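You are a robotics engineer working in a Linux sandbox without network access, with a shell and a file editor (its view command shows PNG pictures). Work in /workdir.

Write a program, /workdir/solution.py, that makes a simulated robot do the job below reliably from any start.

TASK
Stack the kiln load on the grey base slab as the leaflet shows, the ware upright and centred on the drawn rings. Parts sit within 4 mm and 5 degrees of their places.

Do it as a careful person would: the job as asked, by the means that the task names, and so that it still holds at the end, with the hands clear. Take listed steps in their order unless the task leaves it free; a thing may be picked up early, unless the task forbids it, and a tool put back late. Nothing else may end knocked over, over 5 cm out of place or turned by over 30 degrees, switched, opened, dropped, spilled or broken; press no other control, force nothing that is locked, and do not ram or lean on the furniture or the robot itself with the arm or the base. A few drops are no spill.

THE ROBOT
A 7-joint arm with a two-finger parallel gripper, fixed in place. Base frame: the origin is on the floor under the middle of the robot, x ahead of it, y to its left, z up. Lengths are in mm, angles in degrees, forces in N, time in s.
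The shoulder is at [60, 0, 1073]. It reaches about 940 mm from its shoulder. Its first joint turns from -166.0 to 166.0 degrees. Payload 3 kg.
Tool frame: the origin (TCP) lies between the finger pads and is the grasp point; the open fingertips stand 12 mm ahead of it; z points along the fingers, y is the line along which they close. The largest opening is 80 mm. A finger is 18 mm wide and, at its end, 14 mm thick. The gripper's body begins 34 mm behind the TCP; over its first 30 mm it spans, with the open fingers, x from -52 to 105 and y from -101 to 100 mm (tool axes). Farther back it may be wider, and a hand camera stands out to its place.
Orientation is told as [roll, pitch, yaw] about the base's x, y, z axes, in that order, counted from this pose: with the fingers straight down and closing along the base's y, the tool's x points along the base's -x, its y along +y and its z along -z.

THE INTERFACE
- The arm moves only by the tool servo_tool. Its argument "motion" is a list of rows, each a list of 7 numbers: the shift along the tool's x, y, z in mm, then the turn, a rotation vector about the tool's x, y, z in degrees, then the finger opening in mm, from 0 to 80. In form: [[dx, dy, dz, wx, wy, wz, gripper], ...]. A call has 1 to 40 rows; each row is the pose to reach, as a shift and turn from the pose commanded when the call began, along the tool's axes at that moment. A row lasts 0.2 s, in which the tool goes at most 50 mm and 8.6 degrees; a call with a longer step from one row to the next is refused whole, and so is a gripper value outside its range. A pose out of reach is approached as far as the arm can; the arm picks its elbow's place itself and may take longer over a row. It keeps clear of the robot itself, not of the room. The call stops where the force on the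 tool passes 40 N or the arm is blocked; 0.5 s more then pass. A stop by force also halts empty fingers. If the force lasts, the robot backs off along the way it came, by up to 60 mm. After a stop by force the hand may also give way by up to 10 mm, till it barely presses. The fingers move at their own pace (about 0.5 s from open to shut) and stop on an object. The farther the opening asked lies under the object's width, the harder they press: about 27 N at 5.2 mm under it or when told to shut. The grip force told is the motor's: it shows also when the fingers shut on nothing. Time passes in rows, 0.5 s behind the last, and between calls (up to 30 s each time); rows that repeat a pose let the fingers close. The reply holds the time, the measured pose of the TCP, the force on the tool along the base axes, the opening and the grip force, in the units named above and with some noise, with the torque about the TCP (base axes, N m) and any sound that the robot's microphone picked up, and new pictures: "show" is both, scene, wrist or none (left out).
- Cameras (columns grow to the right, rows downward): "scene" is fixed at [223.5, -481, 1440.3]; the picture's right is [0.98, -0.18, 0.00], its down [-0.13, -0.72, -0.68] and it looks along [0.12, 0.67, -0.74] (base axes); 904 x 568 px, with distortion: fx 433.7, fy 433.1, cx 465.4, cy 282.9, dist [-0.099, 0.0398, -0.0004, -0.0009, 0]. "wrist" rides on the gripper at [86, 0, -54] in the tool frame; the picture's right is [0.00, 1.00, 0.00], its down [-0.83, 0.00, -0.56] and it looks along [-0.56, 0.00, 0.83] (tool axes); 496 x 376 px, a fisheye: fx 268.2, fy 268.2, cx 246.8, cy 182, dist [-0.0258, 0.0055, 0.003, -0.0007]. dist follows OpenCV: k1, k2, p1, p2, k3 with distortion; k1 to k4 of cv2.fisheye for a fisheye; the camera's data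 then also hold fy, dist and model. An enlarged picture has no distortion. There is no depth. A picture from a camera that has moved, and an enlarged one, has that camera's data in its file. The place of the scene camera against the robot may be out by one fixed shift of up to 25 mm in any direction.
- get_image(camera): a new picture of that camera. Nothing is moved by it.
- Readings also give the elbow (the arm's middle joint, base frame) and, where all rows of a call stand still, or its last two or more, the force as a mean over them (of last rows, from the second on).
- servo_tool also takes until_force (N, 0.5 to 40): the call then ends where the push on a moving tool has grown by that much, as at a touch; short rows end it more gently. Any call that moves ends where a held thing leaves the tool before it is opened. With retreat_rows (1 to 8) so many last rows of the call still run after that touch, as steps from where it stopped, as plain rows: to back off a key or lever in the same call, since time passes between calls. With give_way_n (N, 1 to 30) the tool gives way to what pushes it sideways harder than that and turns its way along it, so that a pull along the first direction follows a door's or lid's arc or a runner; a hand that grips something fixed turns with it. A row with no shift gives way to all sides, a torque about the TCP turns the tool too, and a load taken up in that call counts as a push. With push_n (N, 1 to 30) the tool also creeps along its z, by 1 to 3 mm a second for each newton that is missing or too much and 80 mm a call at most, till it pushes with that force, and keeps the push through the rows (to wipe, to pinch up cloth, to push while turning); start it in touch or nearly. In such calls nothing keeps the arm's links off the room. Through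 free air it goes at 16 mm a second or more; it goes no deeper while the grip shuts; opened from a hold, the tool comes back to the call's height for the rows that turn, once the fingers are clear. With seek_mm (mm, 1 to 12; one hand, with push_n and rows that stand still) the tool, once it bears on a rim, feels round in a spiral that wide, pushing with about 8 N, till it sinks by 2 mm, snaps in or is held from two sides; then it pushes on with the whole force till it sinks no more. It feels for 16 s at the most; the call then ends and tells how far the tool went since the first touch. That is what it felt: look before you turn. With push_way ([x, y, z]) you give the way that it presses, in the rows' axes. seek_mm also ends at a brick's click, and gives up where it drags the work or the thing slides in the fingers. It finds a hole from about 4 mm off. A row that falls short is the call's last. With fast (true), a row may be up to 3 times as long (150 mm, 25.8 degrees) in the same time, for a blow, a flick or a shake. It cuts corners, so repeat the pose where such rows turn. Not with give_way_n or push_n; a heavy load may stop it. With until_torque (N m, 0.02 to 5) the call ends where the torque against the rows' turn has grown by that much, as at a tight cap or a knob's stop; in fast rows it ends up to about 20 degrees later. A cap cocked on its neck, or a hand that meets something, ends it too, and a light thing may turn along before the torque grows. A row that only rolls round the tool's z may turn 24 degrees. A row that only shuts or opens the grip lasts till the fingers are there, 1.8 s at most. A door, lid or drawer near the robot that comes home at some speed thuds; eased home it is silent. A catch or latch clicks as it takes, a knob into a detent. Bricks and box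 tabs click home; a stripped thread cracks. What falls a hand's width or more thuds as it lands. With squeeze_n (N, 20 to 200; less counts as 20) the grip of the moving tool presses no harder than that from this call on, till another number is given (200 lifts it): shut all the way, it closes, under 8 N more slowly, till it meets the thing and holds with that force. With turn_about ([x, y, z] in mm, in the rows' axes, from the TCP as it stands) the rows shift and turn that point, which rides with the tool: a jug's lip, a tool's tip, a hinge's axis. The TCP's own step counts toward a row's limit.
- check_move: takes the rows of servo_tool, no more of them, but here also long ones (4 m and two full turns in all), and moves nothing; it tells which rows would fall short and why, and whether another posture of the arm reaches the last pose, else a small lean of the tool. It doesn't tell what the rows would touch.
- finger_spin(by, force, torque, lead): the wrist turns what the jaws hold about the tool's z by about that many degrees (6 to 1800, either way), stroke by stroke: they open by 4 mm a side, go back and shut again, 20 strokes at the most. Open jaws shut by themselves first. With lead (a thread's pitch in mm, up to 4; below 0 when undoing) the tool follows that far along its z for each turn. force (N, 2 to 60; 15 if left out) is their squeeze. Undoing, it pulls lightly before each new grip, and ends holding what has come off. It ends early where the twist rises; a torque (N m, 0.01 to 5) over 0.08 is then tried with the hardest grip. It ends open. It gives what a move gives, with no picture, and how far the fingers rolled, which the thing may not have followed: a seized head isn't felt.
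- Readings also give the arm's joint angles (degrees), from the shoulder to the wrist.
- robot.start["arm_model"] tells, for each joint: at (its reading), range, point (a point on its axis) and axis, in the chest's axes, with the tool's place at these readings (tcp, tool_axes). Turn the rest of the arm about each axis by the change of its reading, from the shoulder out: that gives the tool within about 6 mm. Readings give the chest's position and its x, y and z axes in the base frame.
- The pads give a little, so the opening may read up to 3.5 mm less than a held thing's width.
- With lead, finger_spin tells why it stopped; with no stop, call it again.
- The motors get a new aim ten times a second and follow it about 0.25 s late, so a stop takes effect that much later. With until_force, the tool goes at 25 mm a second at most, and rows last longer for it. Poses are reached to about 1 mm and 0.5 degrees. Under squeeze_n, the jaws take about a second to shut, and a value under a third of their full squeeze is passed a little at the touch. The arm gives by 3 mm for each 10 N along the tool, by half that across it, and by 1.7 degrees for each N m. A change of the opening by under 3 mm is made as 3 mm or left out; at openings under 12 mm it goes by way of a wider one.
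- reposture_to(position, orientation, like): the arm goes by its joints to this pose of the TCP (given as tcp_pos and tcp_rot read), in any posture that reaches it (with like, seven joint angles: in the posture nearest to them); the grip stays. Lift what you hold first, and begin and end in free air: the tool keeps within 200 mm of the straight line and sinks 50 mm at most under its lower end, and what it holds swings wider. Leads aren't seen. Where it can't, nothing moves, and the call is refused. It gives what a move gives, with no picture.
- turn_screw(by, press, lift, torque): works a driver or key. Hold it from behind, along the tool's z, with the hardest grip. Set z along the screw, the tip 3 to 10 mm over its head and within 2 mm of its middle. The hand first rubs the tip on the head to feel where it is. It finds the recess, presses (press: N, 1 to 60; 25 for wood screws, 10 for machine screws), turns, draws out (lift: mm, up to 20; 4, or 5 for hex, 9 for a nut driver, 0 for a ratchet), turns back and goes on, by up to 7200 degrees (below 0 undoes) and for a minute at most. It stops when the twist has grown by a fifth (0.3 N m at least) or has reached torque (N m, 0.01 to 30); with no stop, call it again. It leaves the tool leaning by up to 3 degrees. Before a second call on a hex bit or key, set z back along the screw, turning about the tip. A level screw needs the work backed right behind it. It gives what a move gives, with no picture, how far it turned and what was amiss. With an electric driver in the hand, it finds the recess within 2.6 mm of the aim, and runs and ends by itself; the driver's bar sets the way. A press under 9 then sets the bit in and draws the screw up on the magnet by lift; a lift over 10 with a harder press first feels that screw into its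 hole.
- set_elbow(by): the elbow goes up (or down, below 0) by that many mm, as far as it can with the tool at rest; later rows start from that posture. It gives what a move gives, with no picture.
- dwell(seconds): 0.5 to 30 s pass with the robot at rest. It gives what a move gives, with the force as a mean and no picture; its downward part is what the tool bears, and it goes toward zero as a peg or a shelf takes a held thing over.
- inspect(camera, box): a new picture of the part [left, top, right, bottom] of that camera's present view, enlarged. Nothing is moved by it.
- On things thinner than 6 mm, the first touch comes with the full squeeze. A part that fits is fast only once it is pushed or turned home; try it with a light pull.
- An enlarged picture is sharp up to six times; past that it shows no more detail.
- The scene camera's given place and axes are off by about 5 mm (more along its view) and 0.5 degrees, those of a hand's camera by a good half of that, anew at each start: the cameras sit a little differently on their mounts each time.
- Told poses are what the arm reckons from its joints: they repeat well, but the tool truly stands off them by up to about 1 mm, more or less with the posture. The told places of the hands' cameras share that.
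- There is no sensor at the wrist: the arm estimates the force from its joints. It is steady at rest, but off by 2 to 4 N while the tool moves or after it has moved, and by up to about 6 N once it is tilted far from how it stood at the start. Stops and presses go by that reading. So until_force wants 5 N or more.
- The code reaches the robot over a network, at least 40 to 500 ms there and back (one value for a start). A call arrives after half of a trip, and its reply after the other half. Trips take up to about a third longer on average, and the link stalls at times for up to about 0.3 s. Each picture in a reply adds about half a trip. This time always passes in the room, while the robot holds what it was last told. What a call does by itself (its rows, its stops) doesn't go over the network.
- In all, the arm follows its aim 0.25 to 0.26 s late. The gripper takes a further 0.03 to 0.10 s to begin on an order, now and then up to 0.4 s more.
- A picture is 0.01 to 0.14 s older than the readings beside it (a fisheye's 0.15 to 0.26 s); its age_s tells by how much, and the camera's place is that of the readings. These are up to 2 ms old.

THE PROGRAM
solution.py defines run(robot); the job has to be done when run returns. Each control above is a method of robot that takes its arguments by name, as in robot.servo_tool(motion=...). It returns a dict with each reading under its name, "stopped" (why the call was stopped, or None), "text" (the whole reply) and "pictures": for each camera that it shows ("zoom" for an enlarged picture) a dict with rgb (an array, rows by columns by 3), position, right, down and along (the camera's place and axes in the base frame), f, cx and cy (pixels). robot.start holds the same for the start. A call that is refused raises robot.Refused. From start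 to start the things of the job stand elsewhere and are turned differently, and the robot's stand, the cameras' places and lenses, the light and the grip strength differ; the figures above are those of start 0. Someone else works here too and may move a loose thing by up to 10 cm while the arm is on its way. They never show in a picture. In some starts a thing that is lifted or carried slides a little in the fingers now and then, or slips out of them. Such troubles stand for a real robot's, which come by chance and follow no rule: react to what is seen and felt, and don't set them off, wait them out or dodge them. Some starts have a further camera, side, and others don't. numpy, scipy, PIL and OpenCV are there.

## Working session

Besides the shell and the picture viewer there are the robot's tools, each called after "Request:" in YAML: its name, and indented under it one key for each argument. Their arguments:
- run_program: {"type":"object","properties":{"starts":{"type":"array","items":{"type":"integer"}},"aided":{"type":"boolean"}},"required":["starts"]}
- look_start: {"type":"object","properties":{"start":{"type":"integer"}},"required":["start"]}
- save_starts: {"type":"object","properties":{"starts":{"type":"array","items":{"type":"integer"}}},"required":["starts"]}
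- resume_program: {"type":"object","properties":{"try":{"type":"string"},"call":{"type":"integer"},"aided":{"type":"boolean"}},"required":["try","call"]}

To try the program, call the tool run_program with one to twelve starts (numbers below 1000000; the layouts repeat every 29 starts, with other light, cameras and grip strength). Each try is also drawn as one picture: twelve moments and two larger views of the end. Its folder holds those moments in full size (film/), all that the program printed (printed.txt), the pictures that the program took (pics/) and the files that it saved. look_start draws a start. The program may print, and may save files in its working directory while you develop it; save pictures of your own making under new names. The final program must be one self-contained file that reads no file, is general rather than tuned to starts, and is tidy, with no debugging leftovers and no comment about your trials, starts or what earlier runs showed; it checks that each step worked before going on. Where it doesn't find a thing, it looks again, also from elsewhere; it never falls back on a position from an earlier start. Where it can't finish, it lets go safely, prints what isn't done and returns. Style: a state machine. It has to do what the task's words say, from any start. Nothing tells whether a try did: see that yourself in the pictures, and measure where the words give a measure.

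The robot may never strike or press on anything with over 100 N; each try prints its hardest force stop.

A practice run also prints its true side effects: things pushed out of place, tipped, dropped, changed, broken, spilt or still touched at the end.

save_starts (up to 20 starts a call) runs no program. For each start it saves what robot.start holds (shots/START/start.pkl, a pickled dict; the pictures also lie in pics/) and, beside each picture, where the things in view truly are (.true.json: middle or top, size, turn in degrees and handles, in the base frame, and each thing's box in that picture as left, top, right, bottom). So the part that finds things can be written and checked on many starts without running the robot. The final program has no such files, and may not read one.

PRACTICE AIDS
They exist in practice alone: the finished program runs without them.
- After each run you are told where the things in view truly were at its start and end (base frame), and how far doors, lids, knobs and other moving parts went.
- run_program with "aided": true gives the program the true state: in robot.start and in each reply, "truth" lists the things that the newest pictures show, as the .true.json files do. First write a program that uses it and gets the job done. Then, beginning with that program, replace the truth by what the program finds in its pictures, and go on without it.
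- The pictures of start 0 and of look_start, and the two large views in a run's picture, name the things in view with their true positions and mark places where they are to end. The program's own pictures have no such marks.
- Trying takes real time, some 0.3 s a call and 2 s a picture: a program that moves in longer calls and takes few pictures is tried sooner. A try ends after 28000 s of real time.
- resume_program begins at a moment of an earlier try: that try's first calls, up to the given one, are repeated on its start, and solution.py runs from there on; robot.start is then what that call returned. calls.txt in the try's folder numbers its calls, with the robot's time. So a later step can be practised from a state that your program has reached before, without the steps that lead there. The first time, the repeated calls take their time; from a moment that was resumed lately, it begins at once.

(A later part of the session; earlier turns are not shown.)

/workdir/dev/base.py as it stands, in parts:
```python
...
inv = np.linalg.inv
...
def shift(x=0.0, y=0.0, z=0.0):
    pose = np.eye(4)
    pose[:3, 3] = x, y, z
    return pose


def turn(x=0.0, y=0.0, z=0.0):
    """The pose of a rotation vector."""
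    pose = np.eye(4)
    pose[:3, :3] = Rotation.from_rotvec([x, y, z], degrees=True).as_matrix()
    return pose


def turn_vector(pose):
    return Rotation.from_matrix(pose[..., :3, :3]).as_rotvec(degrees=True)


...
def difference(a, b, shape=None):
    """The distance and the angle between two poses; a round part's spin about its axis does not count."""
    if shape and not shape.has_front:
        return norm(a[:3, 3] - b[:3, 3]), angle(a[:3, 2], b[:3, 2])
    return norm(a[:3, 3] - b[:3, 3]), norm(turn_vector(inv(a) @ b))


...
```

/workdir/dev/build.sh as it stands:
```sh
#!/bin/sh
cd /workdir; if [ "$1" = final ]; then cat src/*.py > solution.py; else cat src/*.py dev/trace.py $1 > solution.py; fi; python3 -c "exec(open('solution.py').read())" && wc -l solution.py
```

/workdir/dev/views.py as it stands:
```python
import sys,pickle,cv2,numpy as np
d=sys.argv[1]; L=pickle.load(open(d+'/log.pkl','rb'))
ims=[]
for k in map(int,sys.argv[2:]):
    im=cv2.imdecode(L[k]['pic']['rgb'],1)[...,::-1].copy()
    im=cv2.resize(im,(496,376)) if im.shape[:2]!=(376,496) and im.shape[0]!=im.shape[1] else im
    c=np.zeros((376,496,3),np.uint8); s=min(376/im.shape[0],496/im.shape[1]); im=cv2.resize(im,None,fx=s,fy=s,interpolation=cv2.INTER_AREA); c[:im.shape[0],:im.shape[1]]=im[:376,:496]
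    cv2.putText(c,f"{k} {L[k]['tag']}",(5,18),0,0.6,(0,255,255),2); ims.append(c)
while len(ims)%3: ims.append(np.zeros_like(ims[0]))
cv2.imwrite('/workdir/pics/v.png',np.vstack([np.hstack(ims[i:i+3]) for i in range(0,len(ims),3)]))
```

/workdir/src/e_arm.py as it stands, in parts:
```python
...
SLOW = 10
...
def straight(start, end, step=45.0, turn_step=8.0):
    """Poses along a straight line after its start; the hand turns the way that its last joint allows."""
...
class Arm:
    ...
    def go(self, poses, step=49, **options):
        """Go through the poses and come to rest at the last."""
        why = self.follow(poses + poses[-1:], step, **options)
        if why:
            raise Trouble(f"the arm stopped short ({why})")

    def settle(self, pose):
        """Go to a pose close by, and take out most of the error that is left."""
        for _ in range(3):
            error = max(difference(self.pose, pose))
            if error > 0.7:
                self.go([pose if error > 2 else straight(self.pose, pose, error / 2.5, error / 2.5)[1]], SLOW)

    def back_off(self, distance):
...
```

```bash
cd /workdir; python3 - <<'EOF'
def sub(f,a,b,n=1):
    s=open(f).read(); assert s.count(a)>=1,(f,a); open(f,'w').write(s.replace(a,b,n))
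sub('src/e_arm.py','''            error = max(difference(self.pose, pose))
            if error > 0.7:
                self.go([pose if error > 2 else straight(self.pose, pose, error / 2.5, error / 2.5)[1]], SLOW)
''','''            error, size = inv(self.pose) @ pose, max(difference(self.pose, pose))
            if size > 0.7:
                share = 1 if size > 2 else 0.65
                self.go([self.pose @ shift(*share * error[:3, 3]) @ turn(*share * turn_vector(error))], SLOW)
''')
EOF
dev/build.sh
```

```text
1698 solution.py
```

Request:
run_program:
  starts: [4,12,16,19,21,22,26,14]

```text
start 4: the program ran to its end; ended at 674 s after 398 calls; force stops 0; side effects: none; picture: runs/020_start4/film.png
truly, at the start (base frame, mm): short kiln prop middle [-7.0, 711.0, 777.0], turned -21.0 degrees; short kiln prop middle [26.0, 647.0, 777.0], turned 103.0 degrees; short kiln prop middle [59.0, 575.0, 777.0], turned 62.0 degrees; slotted kiln shelf middle [145.0, 774.0, 763.0], turned -45.0 degrees; tall kiln prop middle [223.0, 424.0, 789.0], turned 16.0 degrees; tall kiln prop middle [453.0, 170.0, 789.0], turned 47.0 degrees; tall kiln prop middle [438.0, 338.0, 789.0], turned -141.0 degrees; slotted kiln shelf middle [590.0, 329.0, 763.0], turned -45.0 degrees; unfired pinch pot middle [-70.0, 627.0, 752.0], turned 163.0 degrees; unfired pinch pot middle [115.0, 558.0, 760.0], turned -137.0 degrees; unfired pinch pot middle [267.0, 694.0, 759.0], turned -4.0 degrees; drip saucer middle [281.0, 305.0, 748.0], turned -143.0 degrees; unfired beaker middle [483.0, 104.0, 771.0], turned -79.0 degrees; drip saucer middle [201.0, 364.0, 745.0], turned -136.0 degrees; unfired beaker middle [359.0, 342.0, 771.0], turned -33.0 degrees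; cone pack middle [316.0, 241.0, 761.0], turned -41.0 degrees
truly, at the end (base frame, mm): slotted kiln shelf middle [347.0, 530.0, 905.0], turned -45.0 degrees; tall kiln prop middle [254.0, 544.0, 872.0], turned 20.0 degrees; tall kiln prop middle [386.0, 570.0, 872.0], turned 82.0 degrees; tall kiln prop middle [359.0, 438.0, 872.0], turned -126.0 degrees; slotted kiln shelf middle [347.0, 530.0, 819.0], turned -45.0 degrees; drip saucer middle [332.0, 605.0, 831.0], turned -118.0 degrees; unfired beaker middle [332.0, 604.0, 859.0], turned -24.0 degrees; drip saucer middle [421.0, 516.0, 831.0], turned -91.0 degrees; unfired beaker middle [421.0, 515.0, 859.0], turned -28.0 degrees; cone pack middle [314.0, 497.0, 850.0], turned -44.0 degrees; unfired salt dish middle [313.0, 497.0, 923.0], turned -57.0 degrees; base slab middle [346.0, 530.0, 757.0], turned -45.0 degrees; kiln stack board middle [315.0, 499.0, 744.0], turned -45.0 degrees
grip: a saucer is not where it was
The kiln load is stacked.

start 12: the program ran to its end; ended at 731 s after 404 calls; force stops 0; side effects: none; picture: runs/020_start12/film.png
truly, at the start (base frame, mm): short kiln prop middle [587.0, 410.0, 777.0], turned 85.0 degrees; short kiln prop middle [606.0, 333.0, 777.0], turned -66.0 degrees; short kiln prop middle [586.0, 498.0, 777.0], turned 32.0 degrees; slotted kiln shelf middle [750.0, 445.0, 763.0], turned -90.0 degrees; tall kiln prop middle [541.0, -198.0, 789.0], turned 167.0 degrees; tall kiln prop middle [514.0, -240.0, 789.0], turned -11.0 degrees; tall kiln prop middle [603.0, -172.0, 789.0], turned 2.0 degrees; slotted kiln shelf middle [750.0, -185.0, 763.0], turned -90.0 degrees; unfired pinch pot middle [518.0, 358.0, 759.0],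 turned -169.0 degrees; unfired pinch pot middle [496.0, -30.0, 752.0], turned 12.0 degrees; unfired pinch pot middle [512.0, 467.0, 759.0], turned 106.0 degrees; drip saucer middle [526.0, -109.0, 748.0], turned 64.0 degrees; unfired beaker middle [592.0, 50.0, 771.0], turned 67.0 degrees; drip saucer middle [581.0, 131.0, 748.0], turned -60.0 degrees; unfired beaker middle [790.0, -30.0, 771.0], turned -90.0 degrees; cone pack middle [617.0, -77.0, 767.0], turned -177.0 degrees
truly, at the end (base frame, mm): short kiln prop middle [664.0, 205.0, 799.0], turned 64.0 degrees; short kiln prop middle [665.0, 56.0, 799.0], turned -7.0 degrees; slotted kiln shelf middle [720.0, 131.0, 905.0], turned -90.0 degrees; tall kiln prop middle [664.0, 206.0, 872.0], turned -154.0 degrees; tall kiln prop middle [776.0, 130.0, 872.0], turned 24.0 degrees; tall kiln prop middle [665.0, 56.0, 872.0], turned 22.0 degrees; slotted kiln shelf middle [721.0, 131.0, 819.0], turned -90.0 degrees; unfired pinch pot middle [761.0, 195.0, 781.0], turned 166.0 degrees; unfired pinch pot middle [762.0, 67.0, 782.0], turned -20.0 degrees; unfired pinch pot middle [673.0, 130.0, 781.0], turned 75.0 degrees; drip saucer middle [762.0, 194.0, 831.0], turned 56.0 degrees; unfired beaker middle [764.0, 193.0, 859.0], turned 47.0 degrees; drip saucer middle [762.0, 68.0, 831.0], turned 10.0 degrees; unfired beaker middle [762.0, 68.0, 859.0], turned -29.0 degrees; cone pack middle [672.0, 130.0, 850.0], turned -91.0 degrees; unfired salt dish middle [671.0, 131.0, 923.0], turned -38.0 degrees
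carry: the short prop has slid in the fingers
carry: the arm stopped short (stopped in row 5: the held thing left the tool; the commanded pose is now the measured one)
approach: a cone pack is not where it was
The kiln load is stacked.

start 16: the program ran to its end; ended at 825 s after 441 calls; force stops 1, the hardest at 45 N; side effects: none; picture: runs/020_start16/film.png
truly, at the start (base frame, mm): short kiln prop middle [118.0, 609.0, 777.0], turned -96.0 degrees; short kiln prop middle [-102.0, 806.0, 742.0], turned -131.0 degrees; short kiln prop middle [-30.0, 631.0, 777.0], turned 143.0 degrees; slotted kiln shelf middle [110.0, 810.0, 763.0], turned -45.0 degrees; tall kiln prop middle [478.0, 143.0, 789.0], turned -74.0 degrees; tall kiln prop middle [439.0, 282.0, 789.0], turned 159.0 degrees; tall kiln prop middle [423.0, 177.0, 789.0], turned 13.0 degrees; slotted kiln shelf middle [555.0, 364.0, 763.0], turned -45.0 degrees; unfired pinch pot middle [183.0, 640.0, 759.0], turned -30.0 degrees; unfired pinch pot middle [35.0, 571.0, 760.0], turned -90.0 degrees; unfired pinch pot middle [273.0, 740.0, 759.0], turned 155.0 degrees; drip saucer middle [167.0, 399.0, 745.0], turned 121.0 degrees; unfired beaker middle [308.0, 298.0, 771.0], turned 13.0 degrees; drip saucer middle [276.0, 394.0, 748.0], turned -109.0 degrees; unfired beaker middle [455.0, 462.0, 771.0], turned 142.0 degrees; cone pack middle [388.0, 360.0, 767.0], turned 108.0 degrees
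truly, at the end (base frame, mm): slotted kiln shelf middle [311.0, 567.0, 905.0], turned -45.0 degrees; tall kiln prop middle [351.0, 606.0, 872.0], turned -29.0 degrees; tall kiln prop middle [218.0, 579.0, 872.0], turned -166.0 degrees; tall kiln prop middle [324.0, 474.0, 872.0], turned 47.0 degrees; slotted kiln shelf middle [311.0, 566.0, 819.0], turned -45.0 degrees; drip saucer middle [384.0, 550.0, 831.0], turned 90.0 degrees; unfired beaker middle [296.0, 640.0, 859.0], turned 28.0 degrees; drip saucer middle [295.0, 640.0, 831.0], turned 17.0 degrees; cone pack middle [278.0, 533.0, 850.0], turned -45.0 degrees; unfired salt dish middle [279.0, 533.0, 923.0], turned 139.0 degrees; base slab middle [311.0, 566.0, 757.0], turned -45.0 degrees; kiln stack board middle [279.0, 534.0, 744.0], turned -45.0 degrees
carry: the pot has slid in the fingers
The kiln load is stacked.

start 19: the program ran to its end; ended at 320 s after 196 calls; force stops 0; side effects: ks pot green broken; picture: runs/020_start19/film.png
truly, at the start (base frame, mm): short kiln prop middle [533.0, 62.0, 777.0], turned 3.0 degrees; short kiln prop middle [572.0, 433.0, 777.0], turned -61.0 degrees; short kiln prop middle [487.0, 454.0, 777.0], turned 98.0 degrees; slotted kiln shelf middle [700.0, 395.0, 763.0], turned -90.0 degrees; tall kiln prop middle [499.0, -336.0, 789.0], turned -78.0 degrees; tall kiln prop middle [461.0, -229.0, 789.0], turned 64.0 degrees; tall kiln prop middle [508.0, -264.0, 789.0], turned -70.0 degrees; slotted kiln shelf middle [700.0, -235.0, 763.0], turned -90.0 degrees; unfired pinch pot middle [443.0, 135.0, 752.0], turned -119.0 degrees; unfired pinch pot middle [444.0, -40.0, 752.0], turned -24.0 degrees; unfired pinch pot middle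 [740.0, 240.0, 759.0], turned -90.0 degrees; drip saucer middle [453.0, 55.0, 746.0], turned -40.0 degrees; unfired beaker middle [481.0, -148.0, 771.0], turned -127.0 degrees; drip saucer middle [569.0, 265.0, 748.0], turned 109.0 degrees; unfired beaker middle [772.0, -82.0, 771.0], turned -90.0 degrees; cone pack middle [643.0, -68.0, 767.0], turned -111.0 degrees
truly, at the end (base frame, mm): short kiln prop middle [614.0, 155.0, 799.0], turned 13.0 degrees; short kiln prop middle [614.0, 5.0, 799.0], turned -102.0 degrees; short kiln prop middle [727.0, 80.0, 799.0], turned 58.0 degrees; slotted kiln shelf middle [700.0, 395.0, 763.0], turned -90.0 degrees; tall kiln prop middle [499.0, -336.0, 789.0], turned -78.0 degrees; tall kiln prop middle [461.0, -229.0, 789.0], turned 64.0 degrees; tall kiln prop middle [508.0, -264.0, 789.0], turned -70.0 degrees; slotted kiln shelf middle [700.0, -235.0, 763.0], turned -90.0 degrees; unfired pinch pot middle [712.0, 143.0, 781.0], turned -13.0 degrees; unfired pinch pot middle [-8720.0, 19609.0, -59996.0], turned 44.0 degrees; unfired pinch pot middle [740.0, 240.0, 759.0], turned -90.0 degrees; drip saucer middle [453.0, 55.0, 746.0], turned -40.0 degrees; unfired beaker middle [481.0, -148.0, 771.0], turned -127.0 degrees; drip saucer middle [569.0, 265.0, 748.0], turned 109.0 degrees; unfired beaker middle [772.0, -82.0, 771.0], turned -90.0 degrees; cone pack middle [530.0, -70.0, 767.0], turned -90.0 degrees
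carry: the arm stopped short (stopped in row 3: the held thing left the tool; the commanded pose is now the measured one)
carry: the pot is not in the fingers
There is no way to bring the green pot to its place.
Not done: green pot, yellow pot, lower shelf, back tall prop, left tall prop, right tall prop, left saucer, right saucer, front cone pack, green beaker, blue beaker, upper shelf, yellow bowl

start 21: the program ran to its end; ended at 601 s after 373 calls; force stops 0; side effects: none; picture: runs/020_start21/film.png
truly, at the start (base frame, mm): short kiln prop middle [3.0, 659.0, 777.0], turned -86.0 degrees; short kiln prop middle [286.0, 676.0, 777.0], turned -29.0 degrees; short kiln prop middle [-22.0, 704.0, 777.0], turned -149.0 degrees; slotted kiln shelf middle [74.0, 774.0, 763.0], turned -45.0 degrees; tall kiln prop middle [274.0, 280.0, 789.0], turned 171.0 degrees; tall kiln prop middle [387.0, 228.0, 789.0], turned -63.0 degrees; tall kiln prop middle [256.0, 365.0, 789.0], turned 117.0 degrees; slotted kiln shelf middle [520.0, 329.0, 763.0], turned -45.0 degrees; unfired pinch pot middle [-93.0, 637.0, 759.0], turned -12.0 degrees; unfired pinch pot middle [191.0, 443.0, 760.0], turned -132.0 degrees; unfired pinch pot middle [207.0, 709.0, 759.0], turned 38.0 degrees; drip saucer middle [102.0, 417.0, 748.0], turned 176.0 degrees; unfired beaker middle [429.0, 438.0, 771.0], turned 113.0 degrees; drip saucer middle [190.0, 343.0, 748.0], turned 151.0 degrees; unfired beaker middle [456.0, 190.0, 771.0], turned -22.0 degrees; cone pack middle [314.0, 324.0, 767.0], turned -96.0 degrees
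truly, at the end (base frame, mm): slotted kiln shelf middle [276.0, 531.0, 905.0], turned -45.0 degrees; tall kiln prop middle [183.0, 544.0, 872.0], turned -163.0 degrees; tall kiln prop middle [291.0, 437.0, 872.0], turned -39.0 degrees; tall kiln prop middle [316.0, 570.0, 872.0], turned 122.0 degrees; slotted kiln shelf middle [277.0, 531.0, 819.0], turned -45.0 degrees; drip saucer middle [261.0, 605.0, 831.0], turned 161.0 degrees; unfired beaker middle [261.0, 604.0, 859.0], turned 139.0 degrees; drip saucer middle [351.0, 517.0, 831.0], turned 147.0 degrees; unfired beaker middle [351.0, 516.0, 859.0], turned 14.0 degrees; cone pack middle [244.0, 496.0, 850.0], turned -44.0 degrees; unfired salt dish middle [243.0, 497.0, 923.0], turned -41.0 degrees; base slab middle [276.0, 530.0, 757.0], turned -45.0 degrees; kiln stack board middle [244.0, 499.0, 744.0], turned -45.0 degrees; kiln stack leaflet middle [444.0, 714.0, 863.0], turned -48.0 degrees
The kiln load is stacked.

start 22: the program ran to its end; ended at 1776 s after 1374 calls; force stops 0; side effects: none; picture: runs/020_start22/film.png
truly, at the start (base frame, mm): short kiln prop middle [119.0, 750.0, 777.0], turned 22.0 degrees; short kiln prop middle [91.0, 706.0, 777.0], turned -148.0 degrees; short kiln prop middle [89.0, 557.0, 742.0], turned -42.0 degrees; slotted kiln shelf middle [216.0, 845.0, 763.0], turned -45.0 degrees; tall kiln prop middle [493.0, 469.0, 789.0], turned 142.0 degrees; tall kiln prop middle [446.0, 295.0, 789.0], turned -143.0 degrees; tall kiln prop middle [562.0, 554.0, 789.0], turned -98.0 degrees; slotted kiln shelf middle [661.0, 400.0, 763.0], turned -45.0 degrees; unfired pinch pot middle [274.0, 700.0, 759.0], turned 63.0 degrees; unfired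 pinch pot middle [169.0, 636.0, 760.0], turned -164.0 degrees; unfired pinch pot middle [354.0, 764.0, 759.0], turned -45.0 degrees; drip saucer middle [301.0, 540.0, 748.0], turned -63.0 degrees; unfired beaker middle [396.0, 366.0, 771.0], turned -86.0 degrees; drip saucer middle [362.0, 455.0, 748.0], turned 71.0 degrees; unfired beaker middle [487.0, 388.0, 771.0], turned -157.0 degrees; cone pack middle [492.0, 207.0, 761.0], turned 55.0 degrees
truly, at the end (base frame, mm): short kiln prop middle [457.0, 640.0, 799.0], turned -3.0 degrees; short kiln prop middle [325.0, 615.0, 799.0], turned -172.0 degrees; short kiln prop middle [431.0, 508.0, 799.0], turned -6.0 degrees; slotted kiln shelf middle [216.0, 845.0, 763.0], turned -45.0 degrees; tall kiln prop middle [457.0, 640.0, 872.0], turned 157.0 degrees; tall kiln prop middle [446.0, 295.0, 789.0], turned -143.0 degrees; tall kiln prop middle [325.0, 615.0, 872.0], turned -83.0 degrees; slotted kiln shelf middle [418.0, 602.0, 819.0], turned -45.0 degrees; unfired pinch pot middle [400.0, 675.0, 781.0], turned 58.0 degrees; unfired pinch pot middle [489.0, 587.0, 782.0], turned 171.0 degrees; unfired pinch pot middle [383.0, 570.0, 781.0], turned -30.0 degrees; drip saucer middle [301.0, 540.0, 748.0], turned -63.0 degrees; unfired beaker middle [396.0, 366.0, 771.0], turned -86.0 degrees; drip saucer middle [362.0, 455.0, 748.0], turned 71.0 degrees; unfired beaker middle [487.0, 388.0, 771.0], turned -157.0 degrees; cone pack middle [491.0, 206.0, 761.0], turned 55.0 degrees
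grip: the arm stopped short (stopped in row 4: the held thing left the tool; the commanded pose is now the measured one)
There is no way to bring the right tall prop to its place.
Not done: right tall prop, left saucer, right saucer, front cone pack, green beaker, blue beaker, upper shelf, yellow bowl

start 26: the program ran to its end; ended at 633 s after 391 calls; force stops 0; side effects: none; picture: runs/020_start26/film.png
truly, at the start (base frame, mm): short kiln prop middle [533.0, 562.0, 777.0], turned -153.0 degrees; short kiln prop middle [606.0, 328.0, 777.0], turned 69.0 degrees; short kiln prop middle [644.0, 515.0, 777.0], turned -156.0 degrees; slotted kiln shelf middle [750.0, 545.0, 763.0], turned -90.0 degrees; tall kiln prop middle [518.0, -111.0, 789.0], turned 136.0 degrees; tall kiln prop middle [632.0, -62.0, 789.0], turned 119.0 degrees; tall kiln prop middle [820.0, 42.0, 789.0], turned -39.0 degrees; slotted kiln shelf middle [750.0, -85.0, 763.0], turned -90.0 degrees; unfired pinch pot middle [493.0, 285.0, 752.0], turned -71.0 degrees; unfired pinch pot middle [540.0, 431.0, 760.0], turned -128.0 degrees; unfired pinch pot middle [790.0, 390.0, 759.0], turned -90.0 degrees; drip saucer middle [701.0, 389.0, 748.0], turned -4.0 degrees; unfired beaker middle [612.0, -132.0, 771.0], turned -17.0 degrees; drip saucer middle [536.0, 109.0, 748.0], turned 47.0 degrees; unfired beaker middle [586.0, 26.0, 771.0], turned -78.0 degrees; cone pack middle [495.0, -42.0, 762.0], turned 131.0 degrees
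truly, at the end (base frame, mm): short kiln prop middle [665.0, 305.0, 799.0], turned 67.0 degrees; short kiln prop middle [664.0, 155.0, 799.0], turned 172.0 degrees; slotted kiln shelf middle [556.0, 180.0, 747.0], turned -88.0 degrees; tall kiln prop middle [776.0, 229.0, 872.0], turned 166.0 degrees; tall kiln prop middle [664.0, 306.0, 872.0], turned 147.0 degrees; tall kiln prop middle [664.0, 155.0, 872.0], turned -30.0 degrees; slotted kiln shelf middle [720.0, 230.0, 819.0], turned -90.0 degrees; unfired pinch pot middle [763.0, 294.0, 781.0], turned -118.0 degrees; unfired pinch pot middle [762.0, 167.0, 782.0], turned -134.0 degrees; unfired pinch pot middle [673.0, 231.0, 781.0], turned -70.0 degrees; drip saucer middle [762.0, 167.0, 831.0], turned -23.0 degrees; unfired beaker middle [762.0, 292.0, 859.0], turned 22.0 degrees; drip saucer middle [762.0, 293.0, 831.0], turned 26.0 degrees; unfired beaker middle [761.0, 166.0, 859.0], turned -68.0 degrees; cone pack middle [672.0, 231.0, 850.0], turned -90.0 degrees; unfired salt dish middle [626.0, 413.0, 754.0], turned 87.0 degrees
set_down: the shelf stops 16 mm above its seat
carry: the shelf has slid in the fingers
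There is no way to bring the upper shelf to its place.
Not done: upper shelf, yellow bowl

start 14: the program ran to its end; ended at 560 s after 370 calls; force stops 0; side effects: none; picture: runs/020_start14/film.png
truly, at the start (base frame, mm): short kiln prop middle [124.0, 564.0, 777.0], turned 101.0 degrees; short kiln prop middle [112.0, 656.0, 777.0], turned -161.0 degrees; short kiln prop middle [172.0, 549.0, 777.0], turned -42.0 degrees; slotted kiln shelf middle [145.0, 774.0, 763.0], turned -45.0 degrees; tall kiln prop middle [518.0, 523.0, 789.0], turned -130.0 degrees; tall kiln prop middle [457.0, 207.0, 789.0], turned -156.0 degrees; tall kiln prop middle [502.0, 158.0, 789.0], turned 137.0 degrees; slotted kiln shelf middle [590.0, 329.0, 763.0], turned -45.0 degrees; unfired pinch pot middle [27.0, 719.0, 759.0], turned -171.0 degrees; unfired pinch pot middle [45.0, 546.0, 760.0], turned 106.0 degrees; unfired pinch pot middle [397.0, 366.0, 759.0], turned 134.0 degrees; drip saucer middle [372.0, 201.0, 747.0], turned -29.0 degrees; unfired beaker middle [218.0, 433.0, 771.0], turned -36.0 degrees; drip saucer middle [237.0, 350.0, 748.0], turned -115.0 degrees; unfired beaker middle [489.0, 470.0, 771.0], turned -166.0 degrees; cone pack middle [348.0, 324.0, 767.0], turned -34.0 degrees
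truly, at the end (base frame, mm): short kiln prop middle [254.0, 544.0, 799.0], turned 87.0 degrees; slotted kiln shelf middle [347.0, 531.0, 905.0], turned -45.0 degrees; tall kiln prop middle [360.0, 438.0, 873.0], turned -124.0 degrees; tall kiln prop middle [386.0, 570.0, 872.0], turned -119.0 degrees; tall kiln prop middle [254.0, 543.0, 872.0], turned -168.0 degrees; slotted kiln shelf middle [346.0, 530.0, 819.0], turned -45.0 degrees; drip saucer middle [423.0, 516.0, 831.0], turned -44.0 degrees; unfired beaker middle [331.0, 603.0, 859.0], turned -41.0 degrees; drip saucer middle [332.0, 605.0, 831.0], turned -80.0 degrees; unfired beaker middle [421.0, 515.0, 859.0], turned 179.0 degrees; cone pack middle [313.0, 497.0, 850.0], turned -44.0 degrees; unfired salt dish middle [313.0, 498.0, 923.0], turned -56.0 degrees; base slab middle [346.0, 530.0, 757.0], turned -45.0 degrees; kiln stack board middle [315.0, 499.0, 744.0], turned -45.0 degrees
carry: the saucer has slid in the fingers
The kiln load is stacked.
```

```bash
cd /workdir; python3 dev/sum.py runs/020_start{4,12,16,19,21,26,14} | cut -c1-220
```

```text
== runs/020_start4 ['END 767s cpu 83']
27    missing [] cornered [('front cone pack', '[ 182.8 -216.4  -23.1] t27.5 h5')]
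46    plan cone pack [ 182.8 -216.4  -23.1] t27.5 h5 -> [ 270. -115.  -22.] t0.0 h0 cost 10.6 w41.5 lean 38
52    cannot reach would fall short: row 9 (row 9: joint 6, 7 at its end (1 is at the shoulder); short by 1.0 mm and 4.0 degrees; another posture of the arm reaches the last pose)
55    plan cone pack [ 182.6 -214.2  -27.1] t27.6 h3 -> [ 270. -115.  -22.] t0.0 h-90 cost 11.7 w41.5 lean 15
85    placed back short prop [ 0.2  0.6 -0. ] 321.0/87.8
182    plan pot [-364.  -217.6  -27.7] t31.5 h-90 -> [-63.  42.   0.] t0.0 h-50 cost 2.3 w48 lean 15
346 GRIP left tall prop    LOST [('saucer', 'terracotta', '[  15.3 -218.   -25.3] t22.7 h-90')]
347 GRIP left tall prop    !! Trouble('a saucer is not where it was')
placed 18 max 321.0 mean 18.3 cannot 11 low ['191:potg=1.39(1.5/0)', '287:shelfg=1.36(0.4/0)', '345:saucet=0.24(0.4/0)']
== runs/020_start12 ['END 801s cpu 87']
92 left short prop    inhand later 1.70 shift [-1.1 -0.1  3.9] swing [-0.1  1.6  0. ] spin 0.1
93 CARRY left short prop    !! Trouble('the short prop has slid in the fingers')
171    plan pot [ 159.1 -212.2  -24.8] t44.4 h-90 -> [63. 42.  0.] t0.0 h-120 cost 6.2 w48 lean 22
371 CARRY left saucer    t403.8 [ 237.8 -194.5  175.6] t0.3 h-130 gap 20.4 gf 0.1 F [-0.2, -0.2, 1.4] row 5: the held thing left the tool; the commanded pose is now t ['heard: thud']
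372 CARRY left saucer    !! Trouble('the arm stopped short (stopped in row 5: the held thing left the tool; the commanded pose is now the measured one)')
439    placed left saucer [ 2.1 -0.2 -0.2] 2.1/0.0
474 APPROACH front cone pack    LOST [('cone pack', 'clay', '[ 206.4 -103.1  -22. ] t0.0 h-87')]
475 APPROACH front cone pack    !! Trouble('a cone pack is not where it was')
483    found False ["   found False ['cone c=1.42[278.8 -89.5 -22.7] t6.6 h-87']"]
484    found True  ["   found True ['cone c=1.42[278.8 -89.5 -22.7] t6.6 h-87']"]
496    found False ["   found False ['cone c=1.50[279.1 -88.5 -24.3] t5.8 h-84']"]
497    found True  ["   found True ['cone c=1.50[279.1 -88.5 -24.3] t5.8 h-84']"]
581    placed green beaker [ 1.6 -0.8 -0.2] 3.1/0.0
658    cannot reach would fall short: row 5, 6, 7, 8, 9 (row 5: joint 7 at its end (1 is at the shoulder); short by 12.0 mm and 73.0 degrees; another posture of the arm reaches the last pose)
placed 17 max 3.1 mean 0.8 cannot 1 low ['175:c=1.39(1.7/2)', '364:c=1.08(0.2/1)', '422:c=1.09(0.6/4)', '473:c=0.06(1.8/3)']
== runs/020_start16 ['END 894s cpu 92']
31    found False ["shortb=1.41[-432.1 -117.7  -29.3] t28.6 h-135']"]
114    plan short prop [-427.6 -119.8  -23.4] t91.1 h6 -> [-270.  -105.    -9.5] t90.0 h-33 cost 21.7 w25 lean 105
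143    placed right short prop [-1.   0.6 -0.9] 347.9/90.8
145    cannot reach would fall short: row 5, 6, 7 (row 5: joint 7 at its end (1 is at the shoulder); short by 2.0 mm and 60.0 degrees; another posture of the arm reaches the last pose)
158    plan short prop [-269.4 -104.1   -8.5] t90.8 h90 -> [-270.  -105.    -9.5] t90.0 h-33 cost 16.8 w25 lean 90
188    placed right short prop [-1.1  0.8 -0.8] 347.7/90.7
191    plan short prop [-269.2 -104.2   -8.4] t90.7 h90 -> [ 75. -56.   0.] t0.0 h60 cost 11.5 w25 lean 75
299 yellow pot    inhand later 1.79 shift [ 3.4  1.1 -1. ] swing [-2.6  9.7  0.7] spin 5.4
300 CARRY yellow pot    !! Trouble('the pot has slid in the fingers')
317    placed yellow pot [3.1 4.7 0. ] 5.6/0.0
430 GRIP left tall prop    t502.8 [ 291.8 -109.7   46.9] t0.3 h165 gap 24.4 gf 21.6 F [0.0, -0.8, 1.5] row 1: passed its limit at 45 N (the readi []
510    plan saucer [  16.4 -216.1  -25.7] t25.1 h-90 -> [63.  41.9 61. ] t0.0 h-120 cost 2.7 w48 lean 22
placed 20 max 347.9 mean 35.6 cannot 14 low ['79:c=1.10(0.4/10)', '490:c=0.99(1.1/5)', '538:beakeg=1.34(0.9/0)']
== runs/020_start19 ['END 413s cpu 65']
28    missing [] cornered [('front cone pack', '[148. -27. -22.] t0.0 h-21')]
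74    placed back short prop [ 0.3 -0.2 -0. ] 248.1/2.0
167    plan pot [ -53.2 -217.7  -27.1] t31.7 h-90 -> [-63.  42.   0.] t0.0 h20 cost 3.6 w48 lean 22
198    cannot reach would fall short: row 7, 8 (row 7: joint 2, 7 at its end (1 is at the shoulder); short by 33.0 mm and 77.0 degrees; another posture of the arm reaches the last pose)
200    plan pot [ 119.6 -214.4  -26.1] t38.0 h-90 -> [63. 42.  0.] t0.0 h160 cost 6.1 w48 lean 22
215 CARRY green pot    t217.2 [ 120.7 -226.9  124.6] t19.8 h-108 gap 23.8 gf 0.0 F [-1.4, -0.1, -1.9] row 3: the held thing left the tool; the commanded pose is now t ['heard: crash']
216 CARRY green pot    !! Trouble('the arm stopped short (stopped in row 3: the held thing left the tool; the commanded pose is now the measured one)')
220 CARRY green pot    !! Trouble('the pot is not in the fingers')
302    missing [('pot', 'green')] cornered []
placed 5 max 248.1 mean 50.0 cannot 2 low []
== runs/020_start21 ['END 728s cpu 91']
30    found False ['shortb=1.47[-96.2 112.8 -22.6] t1.8 h45', "cone c=1.35[ 172.6 -119.7  -20.5] t7.1 h-31']"]
31    found True  ["   found True ['shortb=1.47[-96.2 112.8 -22.6] t1.8 h45']"]
347    cannot reach would fall short: row 5, 6, 7, 8, 9, 10, 11 (row 5: joint 2, 7 at its end (1 is at the shoulder); short by 18.0 mm and 100.0 degrees; another posture of the arm reaches the last pose)
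456 front cone pack    inhand later 1.58 shift [-2.   0.2  0. ] swing [-0.1 -1.4  0. ] spin 0.3
placed 17 max 1.7 mean 0.7 cannot 2 low ['353:beakeg=1.34(2.0/0)', '474:c=1.08(1.5/2)']
== runs/020_start26 ['END 771s cpu 84']
26    found False ["shortb=1.60[-283.8  -77.5  -23.1] t0.2 h91']"]
27    found True  ["   found True ['shortb=1.60[-283.8  -77.5  -23.1] t0.2 h91']"]
111    cannot reach would fall short: row 8, 9 (row 8: joint 7 at its end (1 is at the shoulder); short by 29.0 mm and 54.0 degrees; another posture of the arm reaches the last pose)
145    plan pot [ -54.1 -217.6  -27.9] t32.4 h-90 -> [-63.  42.   0.] t0.0 h-140 cost 2.6 w48 lean 8
400    plan saucer [-158.6  -21.6  -22. ] t0.0 h90 -> [ 120. -165.  -22.] t0.0 h90 cost 8.2 w48 lean 22
416 right saucer    inhand later 1.78 shift [-1.   0.5  0.9] swing [ 1.1 -3.9  0.4] spin 2.6
428    placed right saucer [0.6 0.2 0. ] 229.6/0.0
459    plan cone pack [ 273.1 -209.6  -22.6] t34.0 h-139 -> [ -0.2 -46.8  61. ] t0.0 h-0 cost 8.9 w41.5 lean 15
479 front cone pack    inhand later 1.58 shift [-0.5  0.5 -0.5] swing [-0.1 -4.6  0. ] spin -0.1
562    plan shelf [-314.2   27.5    5.3] t0.0 h0 -> [ -0.2   0.2 147. ] t0.0 h-0 cost 9.8 w54 lean 30
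585 SET_DOWN upper shelf    t587.0 [ 66.9   0.1 163.8] t31.6 h93 gap 54.1 gf 33.5 F [1.6, -2.0, -6.3] row 4: changed by as much as was asked; th []
586 SET_DOWN upper shelf    !! Trouble('the shelf stops 16 mm above its seat')
593 upper shelf    inhand later 1.15 shift [ 1.8 -0.1  2.1] swing [ 0.3 23.2 -0.9] spin -0.9
594 CARRY upper shelf    !! Trouble('the shelf has slid in the fingers')
601 PUT_DOWN upper shelf    t604.5 [ 119.8 -164.7   -7. ] t32.1 h92 gap 53.8 gf 33.6 F [0.8, -1.9, -4.4] row 38: changed by as much as was asked; t []
placed 16 max 229.6 mean 15.1 cannot 14 low []
== runs/020_start14 ['END 665s cpu 68']
137    cannot reach would fall short: row 6, 7, 8, 9 (row 6: the arm would meet the robot's body; short by 21.0 mm and 96.0 degrees; another posture of the arm reaches the last pose)
387    plan saucer [ 250.7 -211.5  -23.1] t31.7 h-90 -> [63. 42. 61.] t0.0 h-110 cost 4.8 w48 lean 22
406 right saucer    inhand later 1.77 shift [-2.8  0.3  2.5] swing [-0.1 -2.3  0. ] spin 2.2
407 CARRY right saucer    !! Trouble('the saucer has slid in the fingers')
424    placed right saucer [-2.  1. -0.] 2.3/0.0
placed 17 max 2.3 mean 0.8 cannot 7 low ['193:c=0.92(0.6/3)', '397:c=1.31(2.4/1)', '468:c=1.12(1.1/5)']
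```

```bash
cd /workdir; sed -n 196,235p runs/020_start19/trace.txt | cut -c1-230; echo; sed -n 355,378p runs/020_start12/trace.txt | cut -c1-230; python3 dev/views.py runs/020_start19 $(sed -n 196,225p runs/020_start19/trace.txt | grep -o "view [0-9]*" | cut -d' ' -f2)
```

```text
   placed blue pot [-0.   0.4  0. ] 0.4/0.0
CHOOSE blue pot [324s cpu 51]
   cannot reach would fall short: row 7, 8 (row 7: joint 2, 7 at its end (1 is at the shoulder); short by 33.0 mm and 77.0 degrees; another posture of the arm reaches the last pose)
   cannot reach would fall short: row 8, 9 (row 8: joint 2, 7 at its end (1 is at the shoulder); short by 33.0 mm and 77.0 degrees; another posture of the arm reaches the last pose)
   plan pot [ 119.6 -214.4  -26.1] t38.0 h-90 -> [63. 42.  0.] t0.0 h160 cost 6.1 w48 lean 22
APPROACH green pot [327s cpu 52]
   t205.2 [ 136.  -231.2   62.9] t19.0 h-108 gap 61.3 gf 0.2 F [-1.1, -0.8, -1.0] q [-72, 16, 43, 161, -60, -6, -135]  []
   t206.6 [ 136.3 -231.2   62.9] t18.9 h-108 gap 61.3 gf 0.0 F [-1.0, -0.4, -1.7] q [-73, 15, 48, 164, -38, -7, -153]  ['out of reach, approached as far as the arm can: row 1']
   view 30
   seen beakeg=1.97(0.4/0) potg=1.94(1.5/1) saucet=1.86(0.3/1) cone c=1.86(0.2/1)
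GRIP green pot [330s cpu 52]
   t208.5 [ 130.6 -229.8   32.9] t20.1 h-108 gap 61.3 gf 0.1 F [-1.5, 0.9, -0.7] q [-51, 20, 28, 163, -31, -14, -159]  []
   t210.8 [ 121.5 -227.4   -4.4] t20.1 h-108 gap 61.3 gf 0.0 F [-2.7, -0.3, -1.3] q [-37, 28, 17, 161, -22, -21, -164]  []
   view 31
   seen potg=1.85(0.8/1) saucet=1.81(0.4/1)
   t212.4 [ 121.2 -227.5   -4.3] t19.7 h-108 gap 61.3 gf 0.1 F [-3.5, 0.0, -0.9] q [-35, 27, 16, 161, -21, -22, -164]  []
   t213.8 [ 121.3 -227.5   -4.3] t19.7 h-108 gap 47.6 gf 18.7 F [-3.5, 0.0, -1.0] q [-35, 27, 16, 161, -21, -22, -164]  []
   t215.2 [ 120.9 -227.2   20.2] t19.7 h-108 gap 47.6 gf 18.3 F [-1.7, -0.8, -1.9] q [-41, 22, 21, 163, -25, -18, -160]  []
CARRY green pot [338s cpu 52]
   t217.2 [ 120.7 -226.9  124.6] t19.8 h-108 gap 23.8 gf 0.0 F [-1.4, -0.1, -1.9] q [-120, 25, 94, 164, -54, 11, -139] row 3: the held thing left the tool; the commanded pose is now t ['heard: crash']
   !! Trouble('the arm stopped short (stopped in row 3: the held thing left the tool; the commanded pose is now the measured one)')
RECOVER green pot [340s cpu 53]
   t219.4 [ 120.  -226.6  144.2] t19.8 h-108 gap 0.0 gf 9.6 F [-1.3, 0.2, -1.9] q [-127, 31, 101, 164, -54, 17, -139]  []
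CARRY green pot [341s cpu 53]
   !! Trouble('the pot is not in the fingers')
RECOVER green pot [341s cpu 53]
   t220.9 [ 120.  -226.6  144.2] t19.8 h-108 gap 56.6 gf 0.0 F [-1.2, 0.5, -1.7] q [-127, 31, 101, 164, -54, 17, -139]  []
   t223.4 [ 135.4 -231.4  212. ] t19.8 h-108 gap 56.6 gf 0.0 F [-2.4, 0.4, -1.5] q [-138, 47, 116, 163, -49, 36, -143]  []
SEARCH green pot [342s cpu 53]
   t228.5 [ 100.1 -250.8  200. ] t7.9 h90 gap 79.5 gf 0.1 F [-0.9, -0.3, -2.2] q [-141, 31, 132, 158, -20, 49, 11]  []
   t230.5 [  88.2 -257.8  197.4] t9.8 h45 gap 79.5 gf 0.1 F [-0.7, -0.5, -1.4] q [-139, 29, 132, 156, -18, 53, 56]  []
   t231.9 [  88.3 -257.8  197.2] t9.8 h45 gap 79.5 gf 0.0 F [-1.4, -0.5, -0.9] q [-156, 23, 150, 157, -6, 51, 46]  ['out of reach, approached as far as the arm can: row 1']
   view 32
   t235.4 [ 151.9 -257.3  196.4] t9.8 h135 gap 79.5 gf 0.2 F [-1.5, 0.3, -1.0] q [-134, 33, 125, 154, -40, 61, -24]  []
   t236.8 [ 151.1 -257.   196.9] t9.8 h135 gap 79.5 gf 0.0 F [-0.8, -0.4, -1.4] q [-155, 24, 146, 156, -26, 54, -34]  ['out of reach, approached as far as the arm can: row 1']
   view 33
   seen beakeg=1.97(0.5/0) saucet=1.91(0.9/3) shortb=1.81(0.3/0) cone c=1.72(0.4/2)
   found False []
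   found True []
   t240.0 [ 340.4 -123.3  251.1] t10.2 h90 gap 79.5 gf 0.1 F [-1.2, -2.0, -2.1] q [-148, -18, 116, 114, 12, 67, -37]  []

   plan saucer [ 238.8 -194.6  -22. ] t0.0 h90 -> [-63.  42.  61.] t0.0 h90 cost 0.8 w48 lean 0
APPROACH left saucer [499s cpu 58]
   t389.5 [ 239.2 -194.4   64.5] t0.1 h-130 gap 61.3 gf 0.0 F [0.5, -1.0, 2.0] q [-38, 17, 23, 141, -16, 24, -142]  []
   view 53
   seen beakeg=1.82(1.0/0) saucet=1.80(0.9/0) cone c=1.70(0.4/5)
GRIP left saucer [502s cpu 58]
   t391.6 [ 238.2 -193.8   32.5] t0.1 h-130 gap 61.3 gf 0.0 F [1.4, -0.6, 0.8] q [-35, 22, 19, 140, -21, 20, -138]  []
   t394.1 [ 238.9 -193.1   -4.9] t0.1 h-130 gap 61.3 gf 0.0 F [-1.0, 0.4, 2.3] q [-32, 28, 14, 138, -25, 16, -134]  []
   view 54
   seen saucet=1.81(0.2/0) cone c=1.08(0.2/1)
   t395.9 [ 238.9 -193.2   -4.9] t0.1 h-130 gap 61.3 gf 0.1 F [-0.9, 0.4, 2.4] q [-32, 28, 14, 138, -25, 16, -134]  []
   t397.1 [ 239.4 -194.5   -6.5] t0.3 h-130 gap 61.3 gf 0.1 F [-0.5, 1.0, 2.7] q [-32, 28, 15, 138, -25, 16, -135]  []
   t398.3 [ 238.4 -193.9   -5.3] t0.3 h-130 gap 61.3 gf 0.0 F [-0.7, 0.0, 1.4] q [-32, 28, 15, 138, -25, 16, -135]  []
   t399.9 [ 238.4 -193.9   -5.3] t0.3 h-130 gap 46.8 gf 18.3 F [-0.6, 0.2, 1.3] q [-32, 28, 15, 138, -25, 16, -135]  []
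   t401.5 [ 238.6 -193.8   19.5] t0.3 h-130 gap 46.8 gf 17.7 F [0.7, -0.5, 1.0] q [-35, 24, 18, 139, -22, 19, -137]  []
CARRY left saucer [512s cpu 58]
   t403.8 [ 237.8 -194.5  175.6] t0.3 h-130 gap 20.4 gf 0.1 F [-0.2, -0.2, 1.4] q [-43, 0, 30, 141, 0, 40, -154] row 5: the held thing left the tool; the commanded pose is now t ['heard: thud']
   !! Trouble('the arm stopped short (stopped in row 5: the held thing left the tool; the commanded pose is now the measured one)')
RECOVER left saucer [514s cpu 59]
   t405.4 [ 237.8 -194.2  175.7] t0.3 h-130 gap 56.9 gf 0.0 F [0.9, -0.7, 2.4] q [-43, 0, 30, 141, 0, 40, -154]  []
   t407.8 [ 238.2 -194.6  245.8] t0.3 h-130 gap 56.9 gf 0.1 F [-1.1, -0.6, 1.1] q [-42, -9, 28, 137, 6, 50, -157]  []
SEARCH left saucer [516s cpu 59]
   t413.1 [ 211.1 -221.2  202.4] t8.6 h67 gap 79.9 gf 0.1 F [0.4, 1.1, 0.8] q [-52, -6, 40, 140, 11, 53, 3]  []
   t414.8 [ 206.5 -225.5  197.1] t10.1 h45 gap 79.9 gf 0.1 F [0.0, -0.3, 2.6] q [-52, -6, 40, 140, 12, 54, 25]  []
```

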